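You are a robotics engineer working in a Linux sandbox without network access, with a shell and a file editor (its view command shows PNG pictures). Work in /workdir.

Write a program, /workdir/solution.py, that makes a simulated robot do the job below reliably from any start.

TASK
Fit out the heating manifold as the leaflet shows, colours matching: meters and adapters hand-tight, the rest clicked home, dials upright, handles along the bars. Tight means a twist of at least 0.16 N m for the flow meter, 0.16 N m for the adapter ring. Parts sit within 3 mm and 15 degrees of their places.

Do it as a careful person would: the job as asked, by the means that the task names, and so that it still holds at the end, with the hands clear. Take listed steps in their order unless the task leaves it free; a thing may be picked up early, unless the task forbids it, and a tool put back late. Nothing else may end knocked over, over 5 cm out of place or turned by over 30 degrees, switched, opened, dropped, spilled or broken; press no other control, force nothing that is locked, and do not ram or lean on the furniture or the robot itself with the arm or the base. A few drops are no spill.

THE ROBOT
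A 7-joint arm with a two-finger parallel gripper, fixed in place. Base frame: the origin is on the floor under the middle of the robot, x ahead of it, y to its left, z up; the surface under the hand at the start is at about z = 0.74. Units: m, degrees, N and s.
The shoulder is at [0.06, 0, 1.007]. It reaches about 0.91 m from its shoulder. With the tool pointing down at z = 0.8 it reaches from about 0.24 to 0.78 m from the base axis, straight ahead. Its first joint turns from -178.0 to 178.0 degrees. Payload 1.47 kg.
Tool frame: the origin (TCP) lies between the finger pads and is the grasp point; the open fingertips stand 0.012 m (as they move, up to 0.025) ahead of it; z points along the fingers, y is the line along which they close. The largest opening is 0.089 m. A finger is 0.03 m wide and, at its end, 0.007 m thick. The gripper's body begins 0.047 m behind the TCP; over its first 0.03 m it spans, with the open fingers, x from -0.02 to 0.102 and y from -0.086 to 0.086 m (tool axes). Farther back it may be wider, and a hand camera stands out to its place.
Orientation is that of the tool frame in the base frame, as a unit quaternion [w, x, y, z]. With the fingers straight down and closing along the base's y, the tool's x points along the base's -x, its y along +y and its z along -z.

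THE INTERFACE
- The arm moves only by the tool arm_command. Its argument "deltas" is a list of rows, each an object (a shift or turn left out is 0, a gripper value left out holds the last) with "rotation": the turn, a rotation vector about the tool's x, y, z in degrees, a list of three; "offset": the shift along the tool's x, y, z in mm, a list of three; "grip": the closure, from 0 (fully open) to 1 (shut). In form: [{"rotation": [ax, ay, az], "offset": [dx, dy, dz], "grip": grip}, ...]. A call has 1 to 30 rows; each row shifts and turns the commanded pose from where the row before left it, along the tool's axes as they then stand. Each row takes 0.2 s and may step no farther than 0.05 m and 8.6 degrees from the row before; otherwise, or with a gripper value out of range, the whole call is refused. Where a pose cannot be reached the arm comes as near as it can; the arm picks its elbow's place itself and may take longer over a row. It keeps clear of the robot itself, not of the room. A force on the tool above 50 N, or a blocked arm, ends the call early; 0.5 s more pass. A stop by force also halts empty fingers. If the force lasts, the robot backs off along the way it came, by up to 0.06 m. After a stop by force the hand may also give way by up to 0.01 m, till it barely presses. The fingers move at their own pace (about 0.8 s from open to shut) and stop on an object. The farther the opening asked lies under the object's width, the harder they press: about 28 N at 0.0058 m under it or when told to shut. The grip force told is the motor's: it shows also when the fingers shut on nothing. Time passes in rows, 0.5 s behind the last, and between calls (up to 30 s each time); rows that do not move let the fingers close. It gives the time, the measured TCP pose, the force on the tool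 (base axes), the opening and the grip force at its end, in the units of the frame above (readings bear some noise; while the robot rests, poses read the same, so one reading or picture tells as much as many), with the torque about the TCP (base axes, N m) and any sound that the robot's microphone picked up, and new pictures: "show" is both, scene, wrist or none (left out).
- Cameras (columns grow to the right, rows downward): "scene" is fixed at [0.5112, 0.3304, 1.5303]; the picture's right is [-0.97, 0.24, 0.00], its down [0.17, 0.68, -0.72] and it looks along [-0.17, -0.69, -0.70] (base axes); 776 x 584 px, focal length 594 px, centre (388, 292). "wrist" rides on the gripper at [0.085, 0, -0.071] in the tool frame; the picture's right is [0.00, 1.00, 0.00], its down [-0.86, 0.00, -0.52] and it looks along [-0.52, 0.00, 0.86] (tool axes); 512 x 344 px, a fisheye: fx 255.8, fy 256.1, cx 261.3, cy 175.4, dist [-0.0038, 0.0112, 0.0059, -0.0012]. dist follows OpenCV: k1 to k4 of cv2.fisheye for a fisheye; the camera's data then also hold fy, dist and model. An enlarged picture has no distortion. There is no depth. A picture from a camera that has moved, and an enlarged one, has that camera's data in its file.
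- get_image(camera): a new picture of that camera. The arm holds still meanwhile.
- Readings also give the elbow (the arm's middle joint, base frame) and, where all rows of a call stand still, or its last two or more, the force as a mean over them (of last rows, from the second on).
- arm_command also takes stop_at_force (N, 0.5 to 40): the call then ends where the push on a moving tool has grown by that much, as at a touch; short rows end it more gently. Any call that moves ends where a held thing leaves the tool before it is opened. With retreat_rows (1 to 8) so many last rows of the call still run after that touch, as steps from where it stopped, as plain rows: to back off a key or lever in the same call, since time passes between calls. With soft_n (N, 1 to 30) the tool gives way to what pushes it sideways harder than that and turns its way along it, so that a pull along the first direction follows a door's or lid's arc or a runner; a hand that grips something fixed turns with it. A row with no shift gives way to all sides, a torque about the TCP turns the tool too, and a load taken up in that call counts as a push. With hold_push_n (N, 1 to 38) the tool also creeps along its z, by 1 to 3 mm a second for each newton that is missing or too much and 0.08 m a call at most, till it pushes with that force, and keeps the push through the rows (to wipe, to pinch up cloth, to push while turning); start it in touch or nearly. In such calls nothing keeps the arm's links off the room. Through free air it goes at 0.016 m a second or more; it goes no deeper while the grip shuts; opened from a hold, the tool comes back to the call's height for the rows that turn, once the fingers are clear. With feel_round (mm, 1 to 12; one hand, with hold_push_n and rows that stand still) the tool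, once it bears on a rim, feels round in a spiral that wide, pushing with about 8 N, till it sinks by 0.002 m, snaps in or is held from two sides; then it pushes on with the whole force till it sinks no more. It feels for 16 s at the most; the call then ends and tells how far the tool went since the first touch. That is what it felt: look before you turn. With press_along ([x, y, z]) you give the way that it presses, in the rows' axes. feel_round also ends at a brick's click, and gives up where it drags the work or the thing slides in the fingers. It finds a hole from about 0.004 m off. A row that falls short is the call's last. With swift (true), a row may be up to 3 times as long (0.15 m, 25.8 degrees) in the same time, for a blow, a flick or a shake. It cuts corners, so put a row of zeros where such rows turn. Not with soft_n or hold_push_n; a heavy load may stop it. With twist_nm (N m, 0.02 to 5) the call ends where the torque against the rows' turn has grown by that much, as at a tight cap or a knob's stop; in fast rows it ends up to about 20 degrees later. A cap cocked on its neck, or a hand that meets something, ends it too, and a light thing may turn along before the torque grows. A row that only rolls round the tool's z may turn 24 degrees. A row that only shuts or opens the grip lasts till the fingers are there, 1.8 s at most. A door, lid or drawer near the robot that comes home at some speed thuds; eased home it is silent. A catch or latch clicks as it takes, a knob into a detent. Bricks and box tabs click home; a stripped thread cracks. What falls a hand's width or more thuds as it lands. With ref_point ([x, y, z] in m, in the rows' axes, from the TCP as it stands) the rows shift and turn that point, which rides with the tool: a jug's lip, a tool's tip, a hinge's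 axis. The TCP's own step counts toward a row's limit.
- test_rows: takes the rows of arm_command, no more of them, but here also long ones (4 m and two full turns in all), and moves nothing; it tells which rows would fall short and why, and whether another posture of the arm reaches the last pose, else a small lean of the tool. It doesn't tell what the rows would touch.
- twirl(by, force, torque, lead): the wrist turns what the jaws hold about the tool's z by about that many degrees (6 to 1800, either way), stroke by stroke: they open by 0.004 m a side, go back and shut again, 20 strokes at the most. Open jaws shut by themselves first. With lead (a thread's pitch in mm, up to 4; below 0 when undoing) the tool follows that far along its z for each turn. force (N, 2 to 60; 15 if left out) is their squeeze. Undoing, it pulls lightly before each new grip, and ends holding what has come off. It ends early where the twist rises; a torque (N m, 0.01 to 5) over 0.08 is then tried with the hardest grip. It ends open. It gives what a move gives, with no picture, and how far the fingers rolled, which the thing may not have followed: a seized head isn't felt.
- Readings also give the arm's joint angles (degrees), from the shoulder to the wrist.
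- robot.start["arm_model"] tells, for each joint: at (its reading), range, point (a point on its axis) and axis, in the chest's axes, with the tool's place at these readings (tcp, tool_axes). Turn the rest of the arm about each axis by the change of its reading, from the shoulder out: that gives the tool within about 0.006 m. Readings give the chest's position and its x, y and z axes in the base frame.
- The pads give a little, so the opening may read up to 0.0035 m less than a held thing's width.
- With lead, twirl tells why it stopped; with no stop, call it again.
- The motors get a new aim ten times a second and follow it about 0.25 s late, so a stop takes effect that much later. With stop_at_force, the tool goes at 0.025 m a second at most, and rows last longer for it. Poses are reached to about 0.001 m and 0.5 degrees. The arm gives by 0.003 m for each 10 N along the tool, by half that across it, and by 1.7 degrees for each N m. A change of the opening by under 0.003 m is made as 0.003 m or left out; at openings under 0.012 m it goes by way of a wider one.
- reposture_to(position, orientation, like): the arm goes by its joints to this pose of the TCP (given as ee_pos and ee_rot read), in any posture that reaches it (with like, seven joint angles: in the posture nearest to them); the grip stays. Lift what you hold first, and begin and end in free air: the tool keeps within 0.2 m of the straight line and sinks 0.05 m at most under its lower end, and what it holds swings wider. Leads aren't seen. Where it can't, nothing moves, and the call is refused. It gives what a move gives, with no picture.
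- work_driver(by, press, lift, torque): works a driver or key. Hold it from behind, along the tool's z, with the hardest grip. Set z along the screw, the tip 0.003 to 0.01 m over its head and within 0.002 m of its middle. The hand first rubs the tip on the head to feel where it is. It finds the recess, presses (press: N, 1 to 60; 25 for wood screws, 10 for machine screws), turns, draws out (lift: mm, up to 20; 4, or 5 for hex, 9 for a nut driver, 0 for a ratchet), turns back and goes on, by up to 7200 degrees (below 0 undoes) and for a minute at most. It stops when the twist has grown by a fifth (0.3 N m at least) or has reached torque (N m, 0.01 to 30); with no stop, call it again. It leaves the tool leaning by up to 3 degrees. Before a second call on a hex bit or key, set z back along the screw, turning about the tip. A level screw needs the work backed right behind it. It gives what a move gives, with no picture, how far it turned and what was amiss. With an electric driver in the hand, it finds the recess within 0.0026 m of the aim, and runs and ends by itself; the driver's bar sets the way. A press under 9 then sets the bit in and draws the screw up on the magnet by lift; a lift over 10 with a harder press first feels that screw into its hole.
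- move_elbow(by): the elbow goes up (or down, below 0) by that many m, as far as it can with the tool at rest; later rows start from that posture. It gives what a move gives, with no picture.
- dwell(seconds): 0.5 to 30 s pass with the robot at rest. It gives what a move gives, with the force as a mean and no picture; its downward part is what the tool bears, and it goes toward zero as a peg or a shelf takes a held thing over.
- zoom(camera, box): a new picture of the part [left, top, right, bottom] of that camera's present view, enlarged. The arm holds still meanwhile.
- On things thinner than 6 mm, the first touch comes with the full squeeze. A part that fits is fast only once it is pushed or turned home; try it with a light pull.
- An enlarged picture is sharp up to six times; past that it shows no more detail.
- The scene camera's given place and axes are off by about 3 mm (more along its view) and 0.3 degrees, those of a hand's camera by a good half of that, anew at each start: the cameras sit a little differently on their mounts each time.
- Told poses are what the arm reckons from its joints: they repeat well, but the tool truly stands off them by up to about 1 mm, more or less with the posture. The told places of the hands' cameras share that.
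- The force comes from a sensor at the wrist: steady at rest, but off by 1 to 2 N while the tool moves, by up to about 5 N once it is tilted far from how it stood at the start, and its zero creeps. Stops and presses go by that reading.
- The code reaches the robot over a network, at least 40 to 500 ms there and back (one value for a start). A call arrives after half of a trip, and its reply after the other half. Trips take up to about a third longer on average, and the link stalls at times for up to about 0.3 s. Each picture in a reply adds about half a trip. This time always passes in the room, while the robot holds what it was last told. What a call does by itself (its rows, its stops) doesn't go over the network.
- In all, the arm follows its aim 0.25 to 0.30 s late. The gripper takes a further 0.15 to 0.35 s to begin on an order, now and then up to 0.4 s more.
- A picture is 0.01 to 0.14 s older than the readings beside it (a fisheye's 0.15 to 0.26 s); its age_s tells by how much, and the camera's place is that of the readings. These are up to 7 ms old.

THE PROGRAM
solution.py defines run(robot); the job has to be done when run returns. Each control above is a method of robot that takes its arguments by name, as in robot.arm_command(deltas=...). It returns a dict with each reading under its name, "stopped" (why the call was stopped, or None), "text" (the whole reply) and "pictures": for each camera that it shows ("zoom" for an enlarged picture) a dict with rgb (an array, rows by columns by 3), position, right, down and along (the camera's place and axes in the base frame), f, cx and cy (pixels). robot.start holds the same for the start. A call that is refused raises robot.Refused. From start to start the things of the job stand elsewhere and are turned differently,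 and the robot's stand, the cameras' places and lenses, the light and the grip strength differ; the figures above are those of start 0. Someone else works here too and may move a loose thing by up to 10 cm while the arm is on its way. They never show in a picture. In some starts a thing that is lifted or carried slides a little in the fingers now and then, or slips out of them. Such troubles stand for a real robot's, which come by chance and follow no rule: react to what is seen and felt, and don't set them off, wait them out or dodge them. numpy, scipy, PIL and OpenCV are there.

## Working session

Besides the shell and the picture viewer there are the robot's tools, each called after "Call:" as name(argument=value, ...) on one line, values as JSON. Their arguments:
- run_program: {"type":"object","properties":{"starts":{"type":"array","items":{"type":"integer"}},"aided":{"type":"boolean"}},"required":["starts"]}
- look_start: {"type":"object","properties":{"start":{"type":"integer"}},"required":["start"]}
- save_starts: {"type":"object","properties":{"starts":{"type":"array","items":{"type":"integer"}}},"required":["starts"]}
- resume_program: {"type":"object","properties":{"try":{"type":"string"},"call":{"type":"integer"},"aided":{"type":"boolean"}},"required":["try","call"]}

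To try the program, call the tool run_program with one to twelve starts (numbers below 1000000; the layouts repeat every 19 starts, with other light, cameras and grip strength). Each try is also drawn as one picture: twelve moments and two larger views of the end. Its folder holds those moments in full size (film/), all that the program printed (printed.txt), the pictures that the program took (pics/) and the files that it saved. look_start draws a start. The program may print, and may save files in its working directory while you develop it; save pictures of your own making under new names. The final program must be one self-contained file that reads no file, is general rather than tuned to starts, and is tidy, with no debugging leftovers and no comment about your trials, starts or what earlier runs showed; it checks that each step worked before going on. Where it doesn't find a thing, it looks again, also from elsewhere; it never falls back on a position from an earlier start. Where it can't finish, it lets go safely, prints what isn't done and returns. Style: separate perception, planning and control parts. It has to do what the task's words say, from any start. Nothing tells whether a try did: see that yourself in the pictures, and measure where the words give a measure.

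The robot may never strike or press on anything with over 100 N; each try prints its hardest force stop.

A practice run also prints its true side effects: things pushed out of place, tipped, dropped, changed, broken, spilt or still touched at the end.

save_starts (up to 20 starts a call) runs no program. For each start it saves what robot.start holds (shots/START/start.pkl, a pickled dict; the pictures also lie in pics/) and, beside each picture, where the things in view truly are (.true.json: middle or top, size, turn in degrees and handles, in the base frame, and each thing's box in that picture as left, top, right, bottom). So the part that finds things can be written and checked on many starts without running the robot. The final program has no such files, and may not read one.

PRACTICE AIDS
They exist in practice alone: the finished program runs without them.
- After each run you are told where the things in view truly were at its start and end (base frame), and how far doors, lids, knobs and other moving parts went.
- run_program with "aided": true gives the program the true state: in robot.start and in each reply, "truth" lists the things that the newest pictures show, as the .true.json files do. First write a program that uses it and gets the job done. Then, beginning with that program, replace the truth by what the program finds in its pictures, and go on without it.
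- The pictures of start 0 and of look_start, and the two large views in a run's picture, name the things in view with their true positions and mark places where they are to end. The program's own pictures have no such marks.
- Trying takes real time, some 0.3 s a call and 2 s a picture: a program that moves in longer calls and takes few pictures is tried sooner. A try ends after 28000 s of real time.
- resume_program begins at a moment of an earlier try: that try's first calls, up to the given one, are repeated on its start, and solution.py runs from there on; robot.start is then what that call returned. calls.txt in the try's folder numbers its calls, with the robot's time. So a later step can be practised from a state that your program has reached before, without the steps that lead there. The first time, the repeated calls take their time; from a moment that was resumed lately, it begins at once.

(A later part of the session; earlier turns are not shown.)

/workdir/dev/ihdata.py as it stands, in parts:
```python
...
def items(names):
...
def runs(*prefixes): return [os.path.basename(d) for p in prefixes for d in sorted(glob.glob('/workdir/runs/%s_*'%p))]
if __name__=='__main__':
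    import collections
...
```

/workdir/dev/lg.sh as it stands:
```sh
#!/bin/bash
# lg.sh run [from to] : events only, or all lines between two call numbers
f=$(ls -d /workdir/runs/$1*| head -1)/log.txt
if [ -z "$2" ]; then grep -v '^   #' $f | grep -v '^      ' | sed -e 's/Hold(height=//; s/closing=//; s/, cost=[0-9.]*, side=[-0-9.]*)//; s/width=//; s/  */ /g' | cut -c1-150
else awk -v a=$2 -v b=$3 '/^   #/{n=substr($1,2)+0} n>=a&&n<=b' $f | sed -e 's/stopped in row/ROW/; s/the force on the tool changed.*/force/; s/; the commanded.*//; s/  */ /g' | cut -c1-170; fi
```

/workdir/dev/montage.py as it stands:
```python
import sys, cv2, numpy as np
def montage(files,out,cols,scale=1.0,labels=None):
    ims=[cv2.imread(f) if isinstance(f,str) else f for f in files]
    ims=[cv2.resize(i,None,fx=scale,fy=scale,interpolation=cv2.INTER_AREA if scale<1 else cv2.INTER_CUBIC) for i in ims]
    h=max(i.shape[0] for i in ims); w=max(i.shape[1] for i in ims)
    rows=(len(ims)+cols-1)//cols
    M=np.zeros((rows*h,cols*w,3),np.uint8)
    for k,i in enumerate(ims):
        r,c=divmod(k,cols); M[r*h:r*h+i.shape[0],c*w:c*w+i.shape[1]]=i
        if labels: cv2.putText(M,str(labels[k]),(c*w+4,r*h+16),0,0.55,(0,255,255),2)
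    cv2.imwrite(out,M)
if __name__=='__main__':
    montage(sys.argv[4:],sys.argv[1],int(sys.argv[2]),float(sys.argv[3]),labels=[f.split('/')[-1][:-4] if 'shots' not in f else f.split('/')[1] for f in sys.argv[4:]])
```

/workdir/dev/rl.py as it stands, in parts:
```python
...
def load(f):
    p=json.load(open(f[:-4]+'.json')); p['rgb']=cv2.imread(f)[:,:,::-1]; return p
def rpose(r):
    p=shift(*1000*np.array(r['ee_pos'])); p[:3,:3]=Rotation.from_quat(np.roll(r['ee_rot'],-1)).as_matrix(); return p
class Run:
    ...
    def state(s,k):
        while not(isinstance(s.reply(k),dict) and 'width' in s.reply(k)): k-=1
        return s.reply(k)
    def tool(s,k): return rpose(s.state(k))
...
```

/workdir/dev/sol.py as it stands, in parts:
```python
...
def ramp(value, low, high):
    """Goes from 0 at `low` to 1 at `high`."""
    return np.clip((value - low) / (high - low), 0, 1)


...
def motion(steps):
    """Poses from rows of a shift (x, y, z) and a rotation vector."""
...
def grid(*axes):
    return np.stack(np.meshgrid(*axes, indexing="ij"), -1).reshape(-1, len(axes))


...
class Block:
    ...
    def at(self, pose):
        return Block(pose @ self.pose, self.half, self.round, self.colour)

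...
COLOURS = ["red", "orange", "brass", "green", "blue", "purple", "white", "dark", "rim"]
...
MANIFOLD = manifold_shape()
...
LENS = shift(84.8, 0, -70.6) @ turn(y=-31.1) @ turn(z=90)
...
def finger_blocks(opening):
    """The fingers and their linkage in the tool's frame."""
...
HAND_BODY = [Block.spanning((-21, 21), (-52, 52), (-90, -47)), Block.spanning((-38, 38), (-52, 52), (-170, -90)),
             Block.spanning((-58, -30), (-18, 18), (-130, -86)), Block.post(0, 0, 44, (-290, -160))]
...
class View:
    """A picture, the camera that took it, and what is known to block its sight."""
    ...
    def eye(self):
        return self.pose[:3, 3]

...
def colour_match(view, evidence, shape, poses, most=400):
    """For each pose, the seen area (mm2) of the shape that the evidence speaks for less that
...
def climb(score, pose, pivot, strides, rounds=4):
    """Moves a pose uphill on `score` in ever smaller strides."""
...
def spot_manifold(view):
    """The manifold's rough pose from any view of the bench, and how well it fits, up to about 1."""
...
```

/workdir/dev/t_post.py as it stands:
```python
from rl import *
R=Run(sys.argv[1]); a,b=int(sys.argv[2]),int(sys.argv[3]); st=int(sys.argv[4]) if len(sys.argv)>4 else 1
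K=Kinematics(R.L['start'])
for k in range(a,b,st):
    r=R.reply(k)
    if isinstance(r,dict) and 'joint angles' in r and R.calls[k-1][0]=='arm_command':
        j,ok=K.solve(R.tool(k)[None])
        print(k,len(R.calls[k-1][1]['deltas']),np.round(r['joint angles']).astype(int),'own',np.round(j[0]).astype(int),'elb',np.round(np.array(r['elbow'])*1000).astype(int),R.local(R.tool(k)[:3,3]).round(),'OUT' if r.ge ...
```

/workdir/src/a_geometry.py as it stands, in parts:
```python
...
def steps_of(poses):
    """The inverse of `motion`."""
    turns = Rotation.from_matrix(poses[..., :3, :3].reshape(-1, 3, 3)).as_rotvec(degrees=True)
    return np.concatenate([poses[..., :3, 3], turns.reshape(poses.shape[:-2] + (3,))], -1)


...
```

Call:
run_program(starts=[18,20,21,22,23,24,25,26,27,28,29,36], aided=true)

```text
start 18: the program ran to its end; ended at 2349 s after 1121 calls; force stops 0; side effects: none; picture: runs/019_start18/film.png
truly, at the start (base frame, m): flow meter middle [0.659, -0.257, 0.752], turned 174.0 degrees; locking collar middle [0.542, -0.289, 0.748], turned 41.0 degrees; adapter ring middle [0.587, -0.374, 0.749], turned -76.0 degrees; green actuator middle [0.468, 0.417, 0.765], turned -155.0 degrees; flow meter middle [0.739, 0.121, 0.752], turned -151.0 degrees; locking collar middle [0.731, -0.116, 0.748], turned -33.0 degrees; adapter ring middle [0.406, -0.121, 0.749], turned -128.0 degrees; orange actuator middle [0.443, 0.186, 0.765], turned 36.0 degrees; flow meter middle [0.747, 0.014, 0.752], turned 11.0 degrees; locking collar middle [0.687, -0.344, 0.748], turned 25.0 degrees; adapter ring middle [0.733, -0.274, 0.749], turned 26.0 degrees; purple actuator middle [0.423, 0.309, 0.765], turned 127.0 degrees; air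 vent middle [0.829, -0.31, 0.756], turned -9.0 degrees; red thermometer middle [0.673, 0.332, 0.756], turned -168.0 degrees; red valve handle middle [0.796, 0.399, 0.749], turned 61.0 degrees; blue thermometer middle [0.452, 0.089, 0.756], turned 60.0 degrees
truly, at the end (base frame, m): flow meter middle [0.638, 0.02, 0.858], turned 33.0 degrees; locking collar middle [0.638, 0.02, 0.844], turned 76.0 degrees; adapter ring middle [0.548, 0.02, 0.802], turned 177.0 degrees; green actuator middle [0.548, 0.082, 0.827], turned 148.0 degrees; flow meter middle [0.638, 0.082, 0.858], turned -74.0 degrees; locking collar middle [0.638, 0.082, 0.844], turned -19.0 degrees; adapter ring middle [0.548, -0.042, 0.802], turned -12.0 degrees; orange actuator middle [0.548, 0.02, 0.827], turned 1.0 degrees; flow meter middle [0.638, -0.042, 0.858], turned 58.0 degrees; locking collar middle [0.638, -0.042, 0.844], turned 90.0 degrees; adapter ring middle [0.548, 0.082, 0.802], turned -143.0 degrees; purple actuator middle [0.548, -0.042, 0.827], turned 69.0 degrees; air vent middle [0.638, -0.104, 0.854], turned -91.0 degrees; red thermometer middle [0.638, 0.132, 0.842], turned -88.0 degrees; red valve handle middle [0.638, 0.185, 0.844], turned 90.0 degrees; blue thermometer middle [0.548, 0.132, 0.81], turned -85.0 degrees
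done 17/17, setbacks 11, cpu 290 s

start 20: the program ran to its end; ended at 2210 s after 993 calls; force stops 0; side effects: none; picture: runs/019_start20/film.png
truly, at the start (base frame, m): flow meter middle [0.444, -0.11, 0.752], turned 94.0 degrees; locking collar middle [0.743, -0.343, 0.748], turned 62.0 degrees; adapter ring middle [0.592, -0.508, 0.749], turned -122.0 degrees; green actuator middle [0.456, 0.036, 0.765], turned -58.0 degrees; flow meter middle [0.479, -0.502, 0.752], turned -177.0 degrees; locking collar middle [0.79, -0.409, 0.748], turned -137.0 degrees; adapter ring middle [0.735, -0.124, 0.749], turned -157.0 degrees; orange actuator middle [0.523, 0.274, 0.765], turned 25.0 degrees; flow meter middle [0.485, -0.224, 0.752], turned -156.0 degrees; locking collar middle [0.357, -0.361, 0.748], turned 161.0 degrees; adapter ring middle [0.355, -0.155, 0.749], turned -179.0 degrees; purple actuator middle [0.417, 0.268, 0.765], turned -90.0 degrees; air vent middle [0.765, -0.301, 0.756], turned -60.0 degrees; red thermometer middle [0.762, 0.151, 0.756], turned 133.0 degrees; red valve handle middle [0.458, 0.438, 0.749], turned 119.0 degrees; blue thermometer middle [0.692, 0.299, 0.756], turned 125.0 degrees
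truly, at the end (base frame, m): green actuator middle [0.548, 0.032, 0.827], turned -88.0 degrees; flow meter middle [0.638, -0.03, 0.858], turned -12.0 degrees; locking collar middle [0.638, 0.032, 0.844], turned 174.0 degrees; orange actuator middle [0.548, -0.03, 0.827], turned 5.0 degrees; flow meter middle [0.638, 0.032, 0.858], turned 41.0 degrees; locking collar middle [0.638, -0.03, 0.844], turned 175.0 degrees; adapter ring middle [0.548, -0.03, 0.802], turned 117.0 degrees; red thermometer middle [0.638, 0.082, 0.842], turned -89.0 degrees; red valve handle middle [0.638, 0.135, 0.844], turned -90.0 degrees; blue thermometer middle [0.548, 0.082, 0.81], turned -90.0 degrees; blue valve handle middle [0.548, 0.135, 0.812], turned -90.0 degrees; manifold leaflet middle [0.928, -0.005, 0.873], turned -96.0 degrees
done 17/17, setbacks 5, cpu 245 s

start 21: the program ran to its end; ended at 4831 s after 2498 calls; force stops 0; side effects: none; picture: runs/019_start21/film.png
truly, at the start (base frame, m): flow meter middle [0.492, -0.197, 0.752], turned -159.0 degrees; locking collar middle [0.684, -0.264, 0.748], turned 126.0 degrees; adapter ring middle [0.759, -0.083, 0.749], turned -166.0 degrees; green actuator middle [0.576, 0.427, 0.765], turned -95.0 degrees; flow meter middle [0.387, -0.275, 0.752], turned 28.0 degrees; locking collar middle [0.771, -0.149, 0.748], turned 155.0 degrees; adapter ring middle [0.772, -0.248, 0.749], turned 177.0 degrees; orange actuator middle [0.38, 0.197, 0.765], turned -139.0 degrees; flow meter middle [0.592, -0.162, 0.752], turned -127.0 degrees; locking collar middle [0.407, -0.08, 0.748], turned -13.0 degrees; adapter ring middle [0.535, -0.403, 0.749], turned -46.0 degrees; purple actuator middle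 [0.564, 0.318, 0.765], turned 117.0 degrees; air vent middle [0.713, -0.001, 0.756], turned 37.0 degrees; red thermometer middle [0.444, 0.055, 0.756], turned 78.0 degrees; red valve handle middle [0.731, 0.15, 0.749], turned 69.0 degrees; blue thermometer middle [0.496, 0.321, 0.756], turned 69.0 degrees
truly, at the end (base frame, m): 
done 16/17, setbacks 23, cpu 846 s

start 22: the program ran to its end; ended at 2120 s after 1074 calls; force stops 0; side effects: none; picture: runs/019_start22/film.png
truly, at the start (base frame, m): flow meter middle [0.606, -0.321, 0.752], turned 172.0 degrees; locking collar middle [0.477, -0.16, 0.748], turned 4.0 degrees; adapter ring middle [0.476, -0.075, 0.749], turned 15.0 degrees; green actuator middle [0.583, 0.35, 0.765], turned -45.0 degrees; flow meter middle [0.532, 0.073, 0.752], turned -175.0 degrees; locking collar middle [0.776, -0.121, 0.748], turned 121.0 degrees; adapter ring middle [0.713, -0.289, 0.749], turned 133.0 degrees; orange actuator middle [0.41, 0.25, 0.765], turned -43.0 degrees; flow meter middle [0.784, -0.329, 0.752], turned -94.0 degrees; locking collar middle [0.752, -0.046, 0.748], turned -163.0 degrees; adapter ring middle [0.67, -0.418, 0.749], turned -151.0 degrees; purple actuator middle [0.784, 0.322, 0.765], turned 100.0 degrees; air vent middle [0.408, -0.163, 0.756], turned 15.0 degrees; red thermometer middle [0.741, 0.238, 0.756], turned -4.0 degrees; red valve handle middle [0.434, 0.46, 0.749], turned 124.0 degrees; blue thermometer middle [0.742, 0.445, 0.756], turned -152.0 degrees
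truly, at the end (base frame, m): adapter ring middle [0.598, 0.082, 0.802], turned 138.0 degrees; green actuator middle [0.598, 0.082, 0.827], turned -65.0 degrees; flow meter middle [0.688, 0.02, 0.858], turned -68.0 degrees; locking collar middle [0.688, 0.02, 0.844], turned 72.0 degrees; adapter ring middle [0.598, 0.02, 0.802], turned -58.0 degrees; orange actuator middle [0.598, 0.02, 0.827], turned -89.0 degrees; flow meter middle [0.688, 0.082, 0.858], turned 62.0 degrees; locking collar middle [0.688, 0.082, 0.844], turned 127.0 degrees; adapter ring middle [0.598, -0.042, 0.802], turned -115.0 degrees; purple actuator middle [0.598, -0.042, 0.827], turned 141.0 degrees; red thermometer middle [0.688, 0.132, 0.842], turned -90.0 degrees; red valve handle middle [0.688, 0.185, 0.844], turned -90.0 degrees; blue thermometer middle [0.598, 0.132, 0.81], turned -91.0 degrees; blue valve handle middle [0.598, 0.185, 0.812], turned -90.0 degrees; manifold leaflet middle [0.95, 0.101, 0.873], turned -90.0 degrees
done 17/17, setbacks 7, cpu 278 s

start 23: the program ran to its end; ended at 2586 s after 1185 calls; force stops 0; side effects: none; picture: runs/019_start23/film.png
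truly, at the start (base frame, m): flow meter middle [0.702, -0.479, 0.752], turned 30.0 degrees; locking collar middle [0.468, -0.203, 0.748], turned -95.0 degrees; adapter ring middle [0.658, -0.39, 0.749], turned 82.0 degrees; green actuator middle [0.62, 0.309, 0.765], turned 140.0 degrees; flow meter middle [0.764, -0.273, 0.752], turned 98.0 degrees; locking collar middle [0.696, -0.152, 0.748], turned -102.0 degrees; adapter ring middle [0.42, -0.436, 0.749], turned -154.0 degrees; orange actuator middle [0.352, 0.154, 0.765], turned 119.0 degrees; flow meter middle [0.756, -0.013, 0.752], turned -51.0 degrees; locking collar middle [0.756, -0.103, 0.748], turned 118.0 degrees; adapter ring middle [0.536, -0.433, 0.749], turned 153.0 degrees; purple actuator middle [0.805, 0.229, 0.765], turned 133.0 degrees; air vent middle [0.569, -0.341, 0.756], turned 109.0 degrees; red thermometer middle [0.682, -0.078, 0.756], turned -49.0 degrees; red valve handle middle [0.708, 0.096, 0.749], turned -150.0 degrees; blue thermometer middle [0.664, 0.389, 0.756], turned 118.0 degrees
truly, at the end (base frame, m): flow meter middle [0.638, -0.092, 0.858], turned 46.0 degrees; locking collar middle [0.638, -0.092, 0.844], turned -52.0 degrees; adapter ring middle [0.548, 0.032, 0.802], turned -51.0 degrees; green actuator middle [0.548, 0.032, 0.827], turned 97.0 degrees; flow meter middle [0.638, 0.032, 0.858], turned -137.0 degrees; locking collar middle [0.638, 0.032, 0.844], turned -55.0 degrees; adapter ring middle [0.548, -0.092, 0.802], turned -14.0 degrees; orange actuator middle [0.548, -0.03, 0.827], turned -170.0 degrees; flow meter middle [0.638, -0.03, 0.858], turned -118.0 degrees; locking collar middle [0.638, -0.03, 0.844], turned 89.0 degrees; adapter ring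 middle [0.548, -0.03, 0.802], turned 19.0 degrees; purple actuator middle [0.548, -0.092, 0.827], turned 163.0 degrees; air vent middle [0.638, -0.154, 0.854], turned -95.0 degrees; red thermometer middle [0.638, 0.082, 0.842], turned -92.0 degrees; red valve handle middle [0.638, 0.135, 0.844], turned -91.0 degrees; blue thermometer middle [0.548, 0.082, 0.81], turned -88.0 degrees
done 17/17, setbacks 9, cpu 281 s

start 24: the program ran to its end; ended at 2808 s after 1138 calls; force stops 0; side effects: none; picture: runs/019_start24/film.png
truly, at the start (base frame, m): flow meter middle [0.723, -0.336, 0.752], turned 2.0 degrees; locking collar middle [0.502, -0.242, 0.748], turned 49.0 degrees; adapter ring middle [0.71, -0.057, 0.749], turned 120.0 degrees; green actuator middle [0.805, 0.335, 0.765], turned -119.0 degrees; flow meter middle [0.748, 0.103, 0.752], turned -129.0 degrees; locking collar middle [0.43, 0.059, 0.748], turned 23.0 degrees; adapter ring middle [0.692, -0.224, 0.749], turned -29.0 degrees; orange actuator middle [0.604, 0.419, 0.765], turned 174.0 degrees; flow meter middle [0.524, -0.309, 0.752], turned -174.0 degrees; locking collar middle [0.776, 0.02, 0.748], turned -141.0 degrees; adapter ring middle [0.326, -0.207, 0.749], turned -106.0 degrees; purple actuator middle [0.344, 0.426, 0.765], turned -118.0 degrees; air vent middle [0.419, -0.041, 0.756], turned -123.0 degrees; red thermometer middle [0.421, 0.349, 0.756], turned 9.0 degrees; red valve handle middle [0.708, 0.361, 0.749], turned 155.0 degrees; blue thermometer middle [0.387, 0.225, 0.756], turned 160.0 degrees
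truly, at the end (base frame, m): flow meter middle [0.638, 0.008, 0.858], turned -107.0 degrees; locking collar middle [0.638, 0.008, 0.844], turned 51.0 degrees; adapter ring middle [0.548, 0.132, 0.802], turned 1.0 degrees; green actuator middle [0.548, 0.132, 0.827], turned 163.0 degrees; flow meter middle [0.638, 0.132, 0.858], turned 6.0 degrees; locking collar middle [0.638, 0.07, 0.844], turned 62.0 degrees; adapter ring middle [0.551, 0.015, 0.809], turned -35.0 degrees; orange actuator middle [0.548, 0.07, 0.827], turned 79.0 degrees; flow meter middle [0.638, 0.07, 0.858], turned -142.0 degrees; locking collar middle [0.638, 0.132, 0.844], turned -161.0 degrees; adapter ring middle [0.548, 0.07, 0.802], turned 127.0 degrees; purple actuator middle [0.344, 0.426, 0.765], turned -118.0 degrees; air vent middle [0.638, -0.054, 0.854], turned -65.0 degrees; red thermometer middle [0.638, 0.182, 0.842], turned -91.0 degrees; red valve handle middle [0.638, 0.235, 0.844], turned -90.0 degrees; blue thermometer middle [0.548, 0.182, 0.81], turned -90.0 degrees
done 15/17, setbacks 6, cpu 427 s

start 25: the program ran to its end; ended at 2813 s after 1239 calls; force stops 0; side effects: none; picture: runs/019_start25/film.png
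truly, at the start (base frame, m): flow meter middle [0.467, -0.028, 0.752], turned -86.0 degrees; locking collar middle [0.464, -0.222, 0.748], turned -127.0 degrees; adapter ring middle [0.483, -0.449, 0.749], turned -128.0 degrees; green actuator middle [0.735, 0.002, 0.765], turned -143.0 degrees; flow meter middle [0.614, -0.434, 0.752], turned -115.0 degrees; locking collar middle [0.637, -0.505, 0.748], turned 10.0 degrees; adapter ring middle [0.519, -0.547, 0.749], turned 165.0 degrees; orange actuator middle [0.486, 0.202, 0.765], turned -39.0 degrees; flow meter middle [0.744, -0.504, 0.752], turned 120.0 degrees; locking collar middle [0.714, -0.196, 0.748], turned 103.0 degrees; adapter ring middle [0.814, -0.434, 0.749], turned 39.0 degrees; purple actuator middle [0.651, 0.249, 0.765], turned 152.0 degrees; air vent middle [0.375, -0.304, 0.756], turned -172.0 degrees; red thermometer middle [0.444, -0.101, 0.756], turned -89.0 degrees; red valve handle middle [0.58, 0.289, 0.749], turned 175.0 degrees; blue thermometer middle [0.453, 0.088, 0.756], turned -78.0 degrees
truly, at the end (base frame, m): flow meter middle [0.638, -0.068, 0.858], turned 1.0 degrees; locking collar middle [0.638, -0.13, 0.844], turned 9.0 degrees; adapter ring middle [0.548, -0.13, 0.802], turned 111.0 degrees; green actuator middle [0.548, -0.068, 0.827], turned -107.0 degrees; flow meter middle [0.638, -0.13, 0.858], turned -106.0 degrees; locking collar middle [0.638, -0.192, 0.844], turned 6.0 degrees; adapter ring middle [0.548, -0.192, 0.802], turned 171.0 degrees; orange actuator middle [0.548, -0.13, 0.827], turned -114.0 degrees; flow meter middle [0.638, -0.192, 0.858], turned -159.0 degrees; adapter ring middle [0.548, -0.068, 0.802], turned 179.0 degrees; purple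 actuator middle [0.548, -0.192, 0.827], turned 147.0 degrees; air vent middle [0.638, -0.254, 0.854], turned -171.0 degrees; red thermometer middle [0.638, -0.018, 0.842], turned -91.0 degrees; red valve handle middle [0.638, 0.035, 0.844], turned -91.0 degrees; blue thermometer middle [0.548, -0.018, 0.81], turned -88.0 degrees; blue valve handle middle [0.548, 0.035, 0.812], turned -90.0 degrees
done 16/17, setbacks 24, cpu 399 s

start 26: the program ran to its end; ended at 2083 s after 1002 calls; force stops 0; side effects: none; picture: runs/019_start26/film.png
truly, at the start (base frame, m): flow meter middle [0.734, 0.031, 0.752], turned -10.0 degrees; locking collar middle [0.507, -0.389, 0.748], turned -150.0 degrees; adapter ring middle [0.665, -0.344, 0.749], turned 135.0 degrees; green actuator middle [0.834, 0.26, 0.765], turned 144.0 degrees; flow meter middle [0.733, -0.178, 0.752], turned -75.0 degrees; locking collar middle [0.764, -0.31, 0.748], turned -54.0 degrees; adapter ring middle [0.449, -0.474, 0.749], turned 69.0 degrees; orange actuator middle [0.621, 0.411, 0.765], turned 78.0 degrees; flow meter middle [0.751, -0.441, 0.752], turned 97.0 degrees; locking collar middle [0.764, -0.067, 0.748], turned 24.0 degrees; adapter ring middle [0.575, -0.362, 0.749], turned -175.0 degrees; purple actuator middle [0.406, 0.379, 0.765], turned -32.0 degrees; air vent middle [0.421, -0.012, 0.756], turned -88.0 degrees; red thermometer middle [0.685, 0.312, 0.756], turned 32.0 degrees; red valve handle middle [0.75, 0.277, 0.749], turned -110.0 degrees; blue thermometer middle [0.47, 0.268, 0.756], turned 136.0 degrees
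truly, at the end (base frame, m): flow meter middle [0.638, 0.032, 0.858], turned 168.0 degrees; adapter ring middle [0.548, 0.032, 0.802], turned 0.0 degrees; green actuator middle [0.548, 0.032, 0.827], turned 108.0 degrees; locking collar middle [0.638, -0.03, 0.844], turned 34.0 degrees; adapter ring middle [0.548, -0.092, 0.802], turned 117.0 degrees; orange actuator middle [0.548, -0.03, 0.827], turned 81.0 degrees; locking collar middle [0.638, 0.032, 0.844], turned -30.0 degrees; adapter ring middle [0.548, -0.03, 0.802], turned 67.0 degrees; purple actuator middle [0.548, -0.092, 0.827], turned -76.0 degrees; red thermometer middle [0.638, 0.082, 0.842], turned -89.0 degrees; red valve handle middle [0.638, 0.135, 0.844], turned -90.0 degrees; blue thermometer middle [0.548, 0.082, 0.81], turned -89.0 degrees; blue valve handle middle [0.548, 0.135, 0.812], turned -90.0 degrees; manifold leaflet middle [0.945, -0.061, 0.873], turned -98.0 degrees
done 17/17, setbacks 6, cpu 216 s

start 27: the program ran to its end; ended at 2749 s after 1315 calls; force stops 0; side effects: none; picture: runs/019_start27/film.png
truly, at the start (base frame, m): flow meter middle [0.637, -0.277, 0.752], turned -46.0 degrees; locking collar middle [0.501, -0.326, 0.748], turned 20.0 degrees; adapter ring middle [0.39, -0.004, 0.749], turned -84.0 degrees; green actuator middle [0.448, 0.222, 0.765], turned 47.0 degrees; flow meter middle [0.469, -0.242, 0.752], turned -22.0 degrees; locking collar middle [0.817, -0.339, 0.748], turned -137.0 degrees; adapter ring middle [0.339, -0.265, 0.749], turned -123.0 degrees; orange actuator middle [0.701, 0.443, 0.765], turned 7.0 degrees; flow meter middle [0.742, -0.254, 0.752], turned -54.0 degrees; locking collar middle [0.721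, 0.059, 0.748], turned -115.0 degrees; adapter ring middle [0.633, -0.393, 0.749], turned 83.0 degrees; purple actuator middle [0.714, 0.14, 0.765], turned 164.0 degrees; air vent middle [0.698, -0.045, 0.758], turned -14.0 degrees; red thermometer middle [0.434, 0.42, 0.756], turned -36.0 degrees; red valve handle middle [0.537, 0.344, 0.749], turned 79.0 degrees; blue thermometer middle [0.508, 0.569, 0.756], turned 113.0 degrees
truly, at the end (base frame, m): flow meter middle [0.638, 0.008, 0.858], turned -174.0 degrees; locking collar middle [0.638, 0.07, 0.844], turned 85.0 degrees; adapter ring middle [0.548, 0.132, 0.802], turned 144.0 degrees; green actuator middle [0.548, 0.132, 0.827], turned 17.0 degrees; flow meter middle [0.638, 0.132, 0.858], turned -158.0 degrees; locking collar middle [0.638, 0.008, 0.844], turned -57.0 degrees; adapter ring middle [0.605, 0.074, 0.761], turned -152.0 degrees; orange actuator middle [0.548, 0.07, 0.827], turned -93.0 degrees; flow meter middle [0.638, 0.07, 0.858], turned -171.0 degrees; locking collar middle [0.638, 0.132, 0.844], turned -126.0 degrees; adapter ring middle [0.548, 0.07, 0.802], turned -93.0 degrees; purple actuator middle [0.779, -0.105, 0.765], turned 48.0 degrees; air vent middle [0.638, -0.054, 0.854], turned -85.0 degrees; red thermometer middle [0.638, 0.182, 0.842], turned -91.0 degrees; red valve handle middle [0.638, 0.235, 0.844], turned -90.0 degrees; blue thermometer middle [0.548, 0.182, 0.81], turned -89.0 degrees
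done 15/17, setbacks 15, cpu 623 s

start 28: the program ran to its end; ended at 2134 s after 1001 calls; force stops 0; side effects: none; picture: runs/019_start28/film.png
truly, at the start (base frame, m): flow meter middle [0.49, -0.297, 0.752], turned -160.0 degrees; locking collar middle [0.456, 0.059, 0.748], turned 103.0 degrees; adapter ring middle [0.548, -0.426, 0.749], turned -100.0 degrees; green actuator middle [0.477, 0.279, 0.765], turned -5.0 degrees; flow meter middle [0.351, -0.093, 0.752], turned -3.0 degrees; locking collar middle [0.792, -0.042, 0.748], turned -3.0 degrees; adapter ring middle [0.612, -0.36, 0.749], turned 63.0 degrees; orange actuator middle [0.81, 0.327, 0.765], turned -92.0 degrees; flow meter middle [0.581, -0.208, 0.752], turned 13.0 degrees; locking collar middle [0.706, -0.084, 0.748], turned -143.0 degrees; adapter ring middle [0.746, -0.459, 0.749], turned 168.0 degrees; purple actuator middle [0.531, 0.392, 0.765], turned -89.0 degrees; air vent middle [0.43, -0.113, 0.756], turned 90.0 degrees; red thermometer middle [0.599, 0.453, 0.756], turned -87.0 degrees; red valve handle middle [0.696, 0.137, 0.749], turned 130.0 degrees; blue thermometer middle [0.79, 0.237, 0.756], turned -166.0 degrees
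truly, at the end (base frame, m): locking collar middle [0.638, -0.03, 0.844], turned 107.0 degrees; adapter ring middle [0.548, -0.03, 0.802], turned 148.0 degrees; green actuator middle [0.548, 0.032, 0.827], turned -39.0 degrees; adapter ring middle [0.548, 0.032, 0.802], turned -122.0 degrees; orange actuator middle [0.548, -0.03, 0.827], turned 32.0 degrees; flow meter middle [0.638, 0.032, 0.858], turned -82.0 degrees; locking collar middle [0.638, 0.032, 0.844], turned -162.0 degrees; adapter ring middle [0.548, -0.092, 0.802], turned 133.0 degrees; purple actuator middle [0.548, -0.092, 0.827], turned -124.0 degrees; red thermometer middle [0.638, 0.082, 0.842], turned -90.0 degrees; red valve handle middle [0.638, 0.135, 0.844], turned -90.0 degrees; blue thermometer middle [0.548, 0.082, 0.81], turned -88.0 degrees; blue valve handle middle [0.548, 0.135, 0.812], turned -90.0 degrees; manifold leaflet middle [0.938, -0.024, 0.873], turned -90.0 degrees
done 17/17, setbacks 5, cpu 208 s

start 29: the program ran to its end; ended at 124 s after 62 calls; force stops 0; side effects: none; picture: runs/019_start29/film.png
truly, at the start (base frame, m): flow meter middle [0.622, -0.384, 0.752], turned 100.0 degrees; locking collar middle [0.77, -0.186, 0.748], turned -148.0 degrees; adapter ring middle [0.363, -0.228, 0.749], turned -39.0 degrees; green actuator middle [0.449, -0.014, 0.765], turned 142.0 degrees; flow meter middle [0.672, -0.31, 0.752], turned -124.0 degrees; locking collar middle [0.534, -0.496, 0.748], turned 98.0 degrees; adapter ring middle [0.386, -0.515, 0.749], turned 24.0 degrees; orange actuator middle [0.784, 0.222, 0.765], turned -61.0 degrees; flow meter middle [0.753, -0.462, 0.752], turned -29.0 degrees; locking collar middle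 [0.703, -0.188, 0.748], turned 108.0 degrees; adapter ring middle [0.774, -0.27, 0.749], turned 13.0 degrees; purple actuator middle [0.52, 0.204, 0.765], turned 165.0 degrees; air vent middle [0.481, -0.244, 0.756], turned 43.0 degrees; red thermometer middle [0.596, 0.31, 0.756], turned -169.0 degrees; red valve handle middle [0.695, -0.061, 0.749], turned 70.0 degrees; blue thermometer middle [0.754, 0.059, 0.756], turned 75.0 degrees
truly, at the end (base frame, m): flow meter middle [0.622, -0.384, 0.752], turned 100.0 degrees; locking collar middle [0.77, -0.186, 0.748], turned -148.0 degrees; adapter ring middle [0.363, -0.228, 0.749], turned -39.0 degrees; green actuator middle [0.449, -0.014, 0.765], turned 142.0 degrees; flow meter middle [0.672, -0.31, 0.752], turned -124.0 degrees; locking collar middle [0.534, -0.496, 0.748], turned 98.0 degrees; adapter ring middle [0.386, -0.515, 0.749], turned 24.0 degrees; orange actuator middle [0.784, 0.222, 0.765], turned -61.0 degrees; flow meter middle [0.753, -0.462, 0.752], turned -29.0 degrees; locking collar middle [0.703, -0.188, 0.748], turned 108.0 degrees; adapter ring middle [0.774, -0.27, 0.749], turned 13.0 degrees; purple actuator middle [0.52, 0.204, 0.765], turned 165.0 degrees; air vent middle [0.481, -0.244, 0.756], turned 43.0 degrees; red thermometer middle [0.596, 0.31, 0.756], turned -169.0 degrees; red valve handle middle [0.695, -0.061, 0.749], turned 70.0 degrees; blue thermometer middle [0.754, 0.059, 0.756], turned 75.0 degrees
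done 0/0, setbacks 0, cpu 17 s

start 36: the program ran to its end; ended at 8449 s after 3853 calls; force stops 0; side effects: none; picture: runs/019_start36/film.png
truly, at the start (base frame, m): flow meter middle [0.389, 0.102, 0.752], turned -137.0 degrees; locking collar middle [0.586, -0.129, 0.748], turned 129.0 degrees; adapter ring middle [0.489, -0.244, 0.749], turned -136.0 degrees; green actuator middle [0.57, 0.629, 0.765], turned -66.0 degrees; flow meter middle [0.487, 0.025, 0.756], turned -149.0 degrees; locking collar middle [0.383, -0.048, 0.748], turned -22.0 degrees; adapter ring middle [0.707, -0.2, 0.749], turned -179.0 degrees; orange actuator middle [0.76, 0.249, 0.765], turned 105.0 degrees; flow meter middle [0.306, -0.012, 0.752], turned 168.0 degrees; locking collar middle [0.725, 0.023, 0.748], turned -116.0 degrees; adapter ring middle [0.747, -0.112, 0.749], turned -117.0 degrees; purple actuator middle [0.587, 0.486, 0.765], turned -6.0 degrees; air vent middle [0.747, 0.186, 0.756], turned -6.0 degrees; red thermometer middle [0.488, 0.13, 0.756], turned 95.0 degrees; red valve handle middle [0.446, 0.205, 0.749], turned -47.0 degrees; blue thermometer middle [0.479, 0.491, 0.756], turned -118.0 degrees
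truly, at the end (base frame, m): 
done 14/17, setbacks 57, cpu 1227 s
```

```bash
cd /workdir/dev; for s in 29 21 24 25 27; do echo "== $s"; ./lg.sh 019_start$s | grep -E 'SETBACK|FAKE|INSPECT|Trace|Error' | sed -e 's/SETBACK//; s/stopped in row/row/; s/the held thing left the tool.*call/LEFT call/' | cut -c1-110 | head -34; done
```

```text
== 29
 the manifold is not to be seen call 61
== 21
FAKE SLIP call 143
 LEFT call 144
FAKE SLIP call 158
 LEFT call 159
FAKE SLIP call 192
 LEFT call 193
 row 26: LEFT call 228
 INSPECT None call 232
FAKE SLIP call 390
 LEFT call 391
FAKE SLIP call 447
 LEFT call 448
 row 4: LEFT call 830
 row 5: LEFT call 1040
 the fingers did not close on the red handle call 1053
 the fingers did not close on the red handle call 1066
 the fingers did not close on the red handle call 1100
 the red handle does not come to stand call 1217
 the red handle does not come to stand call 1329
 the red handle does not come to stand call 1441
 the red handle does not come to stand call 1553
 the red handle does not come to stand call 1708
 the red handle does not come to stand call 1820
 the red handle does not come to stand call 1932
 the red handle does not come to stand call 2044
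 the red handle does not come to stand call 2156
 the red handle does not come to stand call 2268
 the red handle does not come to stand call 2380
 the red handle does not come to stand call 2492
== 24
FAKE SLIP call 197
 LEFT call 198
FAKE SLIP call 390
 LEFT call 391
FAKE SLIP call 468
 LEFT call 469
 the adapter ring is not where it was call 495
FAKE SLIP call 671
 LEFT call 672
 INSPECT None call 676
 no adapter ring is to be seen call 786
FAKE SLIP call 814
 LEFT call 815
 no adapter ring is to be seen call 1137
== 25
FAKE SLIP call 258
 LEFT call 259
 INSPECT None call 264
FAKE SLIP call 297
 LEFT call 298
 INSPECT None call 303
FAKE SLIP call 316
 LEFT call 317
 the locking collar does not go onto its seat call 340
 INSPECT None call 354
 the locking collar has slid in the fingers call 369
 INSPECT None call 383
 the locking collar has slid in the fingers call 398
 INSPECT None call 414
 the locking collar has slid in the fingers call 430
 INSPECT None call 443
 the locking collar has slid in the fingers call 458
FAKE SLIP call 460
 LEFT call 461
 INSPECT None call 466
FAKE SLIP call 540
 LEFT call 541
 INSPECT None call 546
 the hand met something on its way down to the locking collar call 555
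 there is no way to grasp the locking collar call 560
 the hand met something on its way down to the locking collar call 570
 there is no way to grasp the locking collar call 575
 there is no way to grasp the locking collar call 579
 there is no way to grasp the locking collar call 583
 there is no way to grasp the locking collar call 1203
 there is no way to grasp the locking collar call 1208
 there is no way to grasp the locking collar call 1212
 there is no way to grasp the locking collar call 1216
 there is no way to grasp the locking collar call 1220
== 27
 the arm does not get there call 42
FAKE SLIP call 57
 LEFT call 58
FAKE SLIP call 470
 LEFT call 471
 INSPECT None call 475
 the adapter ring is not where it was call 678
 INSPECT None call 682
FAKE SLIP call 700
 LEFT call 701
 the adapter ring is not where it was call 713
 no adapter ring is to be seen call 823
 the fingers did not close on the orange actuator call 854
 there is no way to grasp the adapter ring call 1196
 there is no way to grasp the adapter ring call 1252
 there is no way to grasp the adapter ring call 1279
 INSPECT None call 1283
 there is no way to grasp the adapter ring call 1287
 INSPECT None call 1291
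 there is no way to grasp the adapter ring call 1295
 INSPECT None call 1299
 there is no way to grasp the adapter ring call 1302
 there is no way to grasp the adapter ring call 1306
 there is no way to grasp the adapter ring call 1310
```

```bash
cd /workdir/dev; ls -la --time-style=full-iso ../runs/019_start*/log.txt | awk '{print $7,$9}' | cut -c1-50 | head -3; ls -la --time-style=full-iso ../solution.py | awk '{print $7}'; ./lg.sh 019_start29; grep -h -E '^(SPOT|CAL)' ../runs/019_start*/log.txt ../runs/018*/log.txt | awk '/SPOT/{printf "%s ",$2} /CAL/{printf "%s | ",$NF}'; echo; python3 t_post.py 019_start29 1 22; grep -c REFUSED ../runs/019*/log.txt | tr '\n' ' '; cp ../runs/019_start29/pics/001_scene.png ../view/m.png; ls ../runs/019_start29/pics | head -20
```

```text
10:24:12.383410734 ../runs/019_start18/log.txt
10:22:16.779405208 ../runs/019_start20/log.txt
10:58:45.211509828 ../runs/019_start21/log.txt
09:46:44.610625943
SPOT 0.73
CAL [582.44, -131.66, 739.72, -0.0, -0.0, -90.44] [0.73, 11.36, -12.31, 0.85, -0.9, 1.37] 0.22
SPOT 0.73
CAL [582.82, -131.78, 739.71, 0.0, -0.0, -90.33] [0.93, 11.35, -12.59, 0.83, -0.88, 1.24] 0.23
SPOT 0.30
SPOT 0.74
CAL [583.17, -131.95, 739.73, -0.0, 0.0, -90.57] [0.92, 10.68, -11.77, 0.8, -0.94, 1.52] 0.23
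SETBACK the manifold is not to be seen call 61
0.81 0.88 | 1.06 0.89 | 0.82 0.85 | 0.95 0.86 | 0.68 0.88 | 1.05 0.90 | 1.07 0.83 | 1.06 0.89 | 0.94 0.82 | 0.82 0.86 | 0.73 0.22 | 0.73 0.23 | 0.30 0.74 0.23 | 0.95 0.59 | 0.97 0.86 | 0.92 0.90 | 0.91 0.85 | 1.02 0.89 | 0.84 0.86 | 0.72 0.86 | 0.80 0.84 | 0.71 0.89 | 0.92 0.82 | 0.94 0.88 | 1.04 0.86 | 0.92 0.84 | 0.75 0.89 | 
2 13 [  47   18  -71  102   19   72 -118] own [ -15    7    0  103    0   70 -105] elb [ 171   47 1279] [-20.  -0. 257.] 
4 5 [ -14   10   -2  110    0   60 -105] own [ -15   10    0  110    0   60 -105] elb [ 159  -25 1287] [-20.   0. 195.] 
6 3 [ -9   7   2 114   0  59 -97] own [ -7   7   0 114   0  59 -97] elb [ 148  -12 1291] [-90.  -0. 195.] 
7 2 [ -9   8   2 113  -1  59 -97] own [ -7   8   0 113   0  59 -97] elb [ 150  -12 1290] [-90.   1. 195.] 
9 13 [ -9   9  -9 111   2  60 -19] own [-17   9   0 111   0  60 -18] elb [ 155  -23 1288] [  0. -11. 195.] 
10 2 [ -9   9  -9 111   2  60 -19] own [-17   9   0 111   0  60 -18] elb [ 155  -23 1288] [ -1. -10. 195.] 
12 13 [ -6  16 -20 103   6  62  62] own [-24  16   0 103   0  62  66] elb [ 187  -32 1274] [ 70.  -1. 195.] 
13 2 [ -6  17 -20 102   6  62  62] own [-24  16   0 102   0  62  66] elb [ 188  -32 1274] [ 70.   1. 195.] 
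15 7 [  5  13 -22 107   6  61 115] own [-16  12   0 107   0  61 119] elb [ 174  -10 1282] [-10.  10. 196.] 
16 2 [  5  13 -22 107   6  61 115] own [-16  12   0 107   0  60 119] elb [ 175  -10 1282] [-10.  10. 194.] 
18 11 [  4  12 -23  79   4  91 116] own [-16  11   0  79   0  90 119] elb [ 167  -14 1284] [-10.   9. 379.] 
19 13 [ 30  12  -2  76   1  91 123] own [ 29  12   0  76   0  91 124] elb [ 159   55 1282] [-407.  -31.  380.] 
21 25 [ -11   10   -4  110    1   60 -106] own [ -15   10    0  110    0   60 -105] elb [ 159  -23 1287] [-19.   1. 196.] 
../runs/019_start18/log.txt:0 ../runs/019_start20/log.txt:0 ../runs/019_start21/log.txt:0 ../runs/019_start22/log.txt:0 ../runs/019_start23/log.txt:0 ../runs/019_start24/log.txt:0 ../runs/019_start25/log.txt:0 ../runs/019_start26/log.txt:0 ../runs/019_start27/log.txt:0 ../runs/019_start28/log.txt:0 ../runs/019_start29/log.txt:0 ../runs/019_start36/log.txt:0 000_scene.json
000_scene.png
000_wrist.json
000_wrist.png
001_scene.json
001_scene.png
006_zoom.json
006_zoom.png
010_zoom.json
010_zoom.png
014_zoom.json
014_zoom.png
017_zoom.json
017_zoom.png
021_zoom.json
021_zoom.png
025_scene.json
025_scene.png
029_zoom.json
029_zoom.png
```

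```bash
cd /workdir/dev; grep -h CAL ../runs/019_start*/log.txt ../runs/018*/log.txt | sed 's/.*\] \[/[/' | sort -u | head -40; python3 - <<'E'
from rl import *
R=Run('019_start29'); print(list(R.files.items())[:3])
ims=[cv2.imread(R.files[k]) for k in list(R.files)[1:5]]
cv2.imwrite('/workdir/view/m.png',np.vstack([np.hstack([cv2.resize(i,(500,500)) for i in ims[a:a+2]]) for a in (0,2)]))
for n in ('019_start29','019_start20','019_start36'):
    R=Run(n); w=R.L['start']['pictures']['wrist']; v=View(w); print(n,steps_of(inv(rpose(R.L['start'])@LENS)@v.told),w['f'],w['cx'],w['cy'])
E
```

```text
[-0.1, -0.96, 1.42, -0.1, -0.02, 0.21] 0.89
[-0.29, 1.95, 2.09, 0.08, -0.09, -0.25] 0.89
[-0.41, -0.41, 1.61, 0.09, -0.13, 0.19] 0.88
[-0.44, -0.67, -0.61, -0.13, -0.05, 0.07] 0.86
[-0.49, -1.49, 2.87, -0.07, -0.12, 0.03] 0.84
[-0.57, -0.03, -1.3, 0.03, -0.13, -0.03] 0.85
[-0.58, 0.59, 3.12, 0.23, -0.15, 0.1] 0.59
[-1.17, 0.12, 1.97, 0.23, 0.01, -0.14] 0.83
[-1.26, -2.93, -4.03, 0.15, 0.01, -0.22] 0.90
[-1.94, -0.62, -0.33, -0.07, -0.15, -0.06] 0.89
[0.06, -1.13, 1.04, 0.07, 0.05, 0.06] 0.89
[0.1, -0.34, 2.73, 0.13, -0.02, -0.23] 0.88
[0.52, 0.96, 0.87, -0.02, -0.04, -0.04] 0.86
[0.58, 0.12, 6.47, 0.03, -0.12, -0.01] 0.90
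[0.6, -0.28, 2.92, 0.11, -0.22, 0.21] 0.86
[0.62, -0.67, -1.4, 0.05, -0.16, -0.14] 0.89
[0.73, 11.36, -12.31, 0.85, -0.9, 1.37] 0.22
[0.82, 0.05, 0.23, 0.17, 0.12, 0.15] 0.86
[0.9, 0.56, -1.07, 0.08, 0.01, -0.2] 0.86
[0.92, 10.68, -11.77, 0.8, -0.94, 1.52] 0.23
[0.93, 11.35, -12.59, 0.83, -0.88, 1.24] 0.23
[1.02, -0.36, 1.67, -0.26, 0.06, -0.03] 0.86
[1.05, -1.05, 1.58, -0.02, -0.03, 0.11] 0.85
[1.15, -1.35, -2.52, 0.07, -0.27, -0.13] 0.84
[1.18, -2.72, 3.13, -0.13, -0.07, -0.0] 0.82
[1.48, -0.05, -3.6, -0.03, -0.17, -0.14] 0.88
[1.91, 0.63, -2.32, -0.06, -0.43, -0.04] 0.82
[(1, '/workdir/runs/019_start29/pics/001_scene.png'), (5, '/workdir/runs/019_start29/pics/006_zoom.png'), (8, '/workdir/runs/019_start29/pics/010_zoom.png')]
019_start29 [-0.3 -0.1  0.   0.   0.   0.1] 255.8 261.3 175.4
019_start20 [ 0.3  0.3 -0.  -0.   0.1  0.1] 255.8 261.3 175.4
019_start36 [ 0.2  0.2 -0.3 -0.1 -0.1 -0.1] 255.8 261.3 175.4
```

View /workdir/view/m.png

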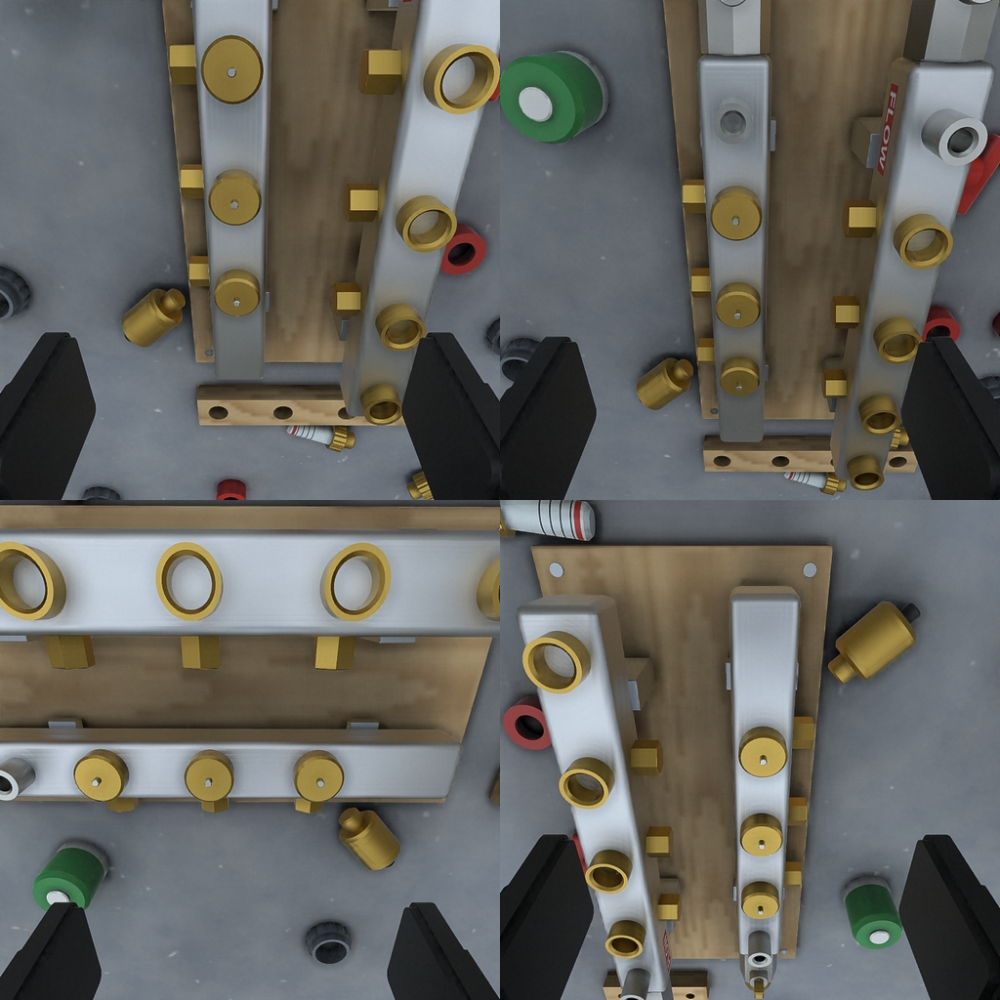

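```bash
cd /workdir/dev; cat > t_cal2.py <<'E'
from rl import *
import sol
def calviews(R):
    ks=list(R.files); rough,fit=spot_manifold(View(load(R.files[ks[0]])))
    out=[]
    for k in ks[1:6]:
        hand=[b.at(R.tool(k)) for b in finger_blocks(R.state(k)['width']*1000)+HAND_BODY[:1]]
        out.append(View(load(R.files[k]),np.eye(4),None,hand))
    return rough,out
if __name__=='__main__':
  ims=[]
  for n in sys.argv[1:]:
    R=Run(n); rough,views=calviews(R); print(n,steps_of(rough))
    for view in views:
        hue, saturation, _ = view.hsv
        ev=(ramp(saturation, 0.4, 0.6) * ramp(np.abs(hue - 46), 12, 7)).astype(np.float32)
        evidence = {COLOURS.index("brass"): 2*ev-1}
        score=lambda poses: colour_match(view, evidence, MANIFOLD, poses, 900)[0]
        tries = rough @ motion(grid(np.arange(-18, 19, 3), np.arange(-18, 19, 3), [-5, 5], [0], [0], [-2, 0, 2]))
        seen = tries[score(tries).argmax()]; seen = climb(score, seen, seen, [2, 2, 4, 0, 0, 1], 3)
        print('  grey',view.grey,steps_of(inv(rough)@seen),score(seen[None]))
        ims.append(cv2.resize(ev*255,(280,280)))
  cv2.imwrite('/workdir/view/m.png',np.vstack([np.hstack(ims[i:i+5]) for i in range(0,len(ims),5)]))
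E
python3 t_cal2.py 019_start29 019_start36 019_start20
```

```text
019_start29 [ 556. -152.  740.   -0.   -0.  -90.]
  grey [101. 102.  98.] [-20.3  26.4 -19.    0.    0.    4.2] [-500.4]
  grey [93. 92. 83.] [-19.7  37.   -2.    0.    0.    0.5] [230.3]
  grey [111. 114. 109.] [-23.2  23.8 -21.    0.    0.   -0.3] [-77.4]
  grey [106. 105.  98.] [-13.7  24.   -6.    0.    0.   -0.7] [-1495.]
  grey [110. 112. 109.] [-20.   18.5 -11.    0.    0.    1. ] [-521.1]
019_start36 [588. 180. 740.  -0.  -0. -90.]
  grey [147. 128. 115.] [10.5  5.5  2.   0.   0.   0.8] [744.9]
  grey [169. 145. 125.] [13.  6.  1.  0.  0.  1.] [65.8]
  grey [172. 149. 133.] [11.   6.   3.   0.   0.   0.5] [-330.5]
  grey [160. 136. 122.] [10.5  4.   1.   0.   0.  -0.8] [-1337.6]
  grey [166. 141. 119.] [ 13.5 -15.4 -12.    0.    0.    2.2] [-1148.1]
019_start20 [596. -32. 740.  -0.  -0. -90.]
  grey [123. 119. 109.] [ 1.  -3.5  0.   0.   0.   0.2] [1001.3]
  grey [140. 134. 120.] [ 1.5 -3.5  0.   0.   0.   0.8] [704.4]
  grey [142. 138. 127.] [-0.5 -3.5  0.   0.   0.   0.5] [313.]
  grey [137. 132. 119.] [-3.  -2.  -1.   0.   0.  -0.2] [-93.]
  grey [134. 129. 111.] [-1.5 -0.5 -3.   0.   0.   0. ] [-432.3][ WARN:0@9.716] global loadsave.cpp:1063 imwrite_ Unsupported depth image for selected encoder is fallbacked to CV_8U.
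```

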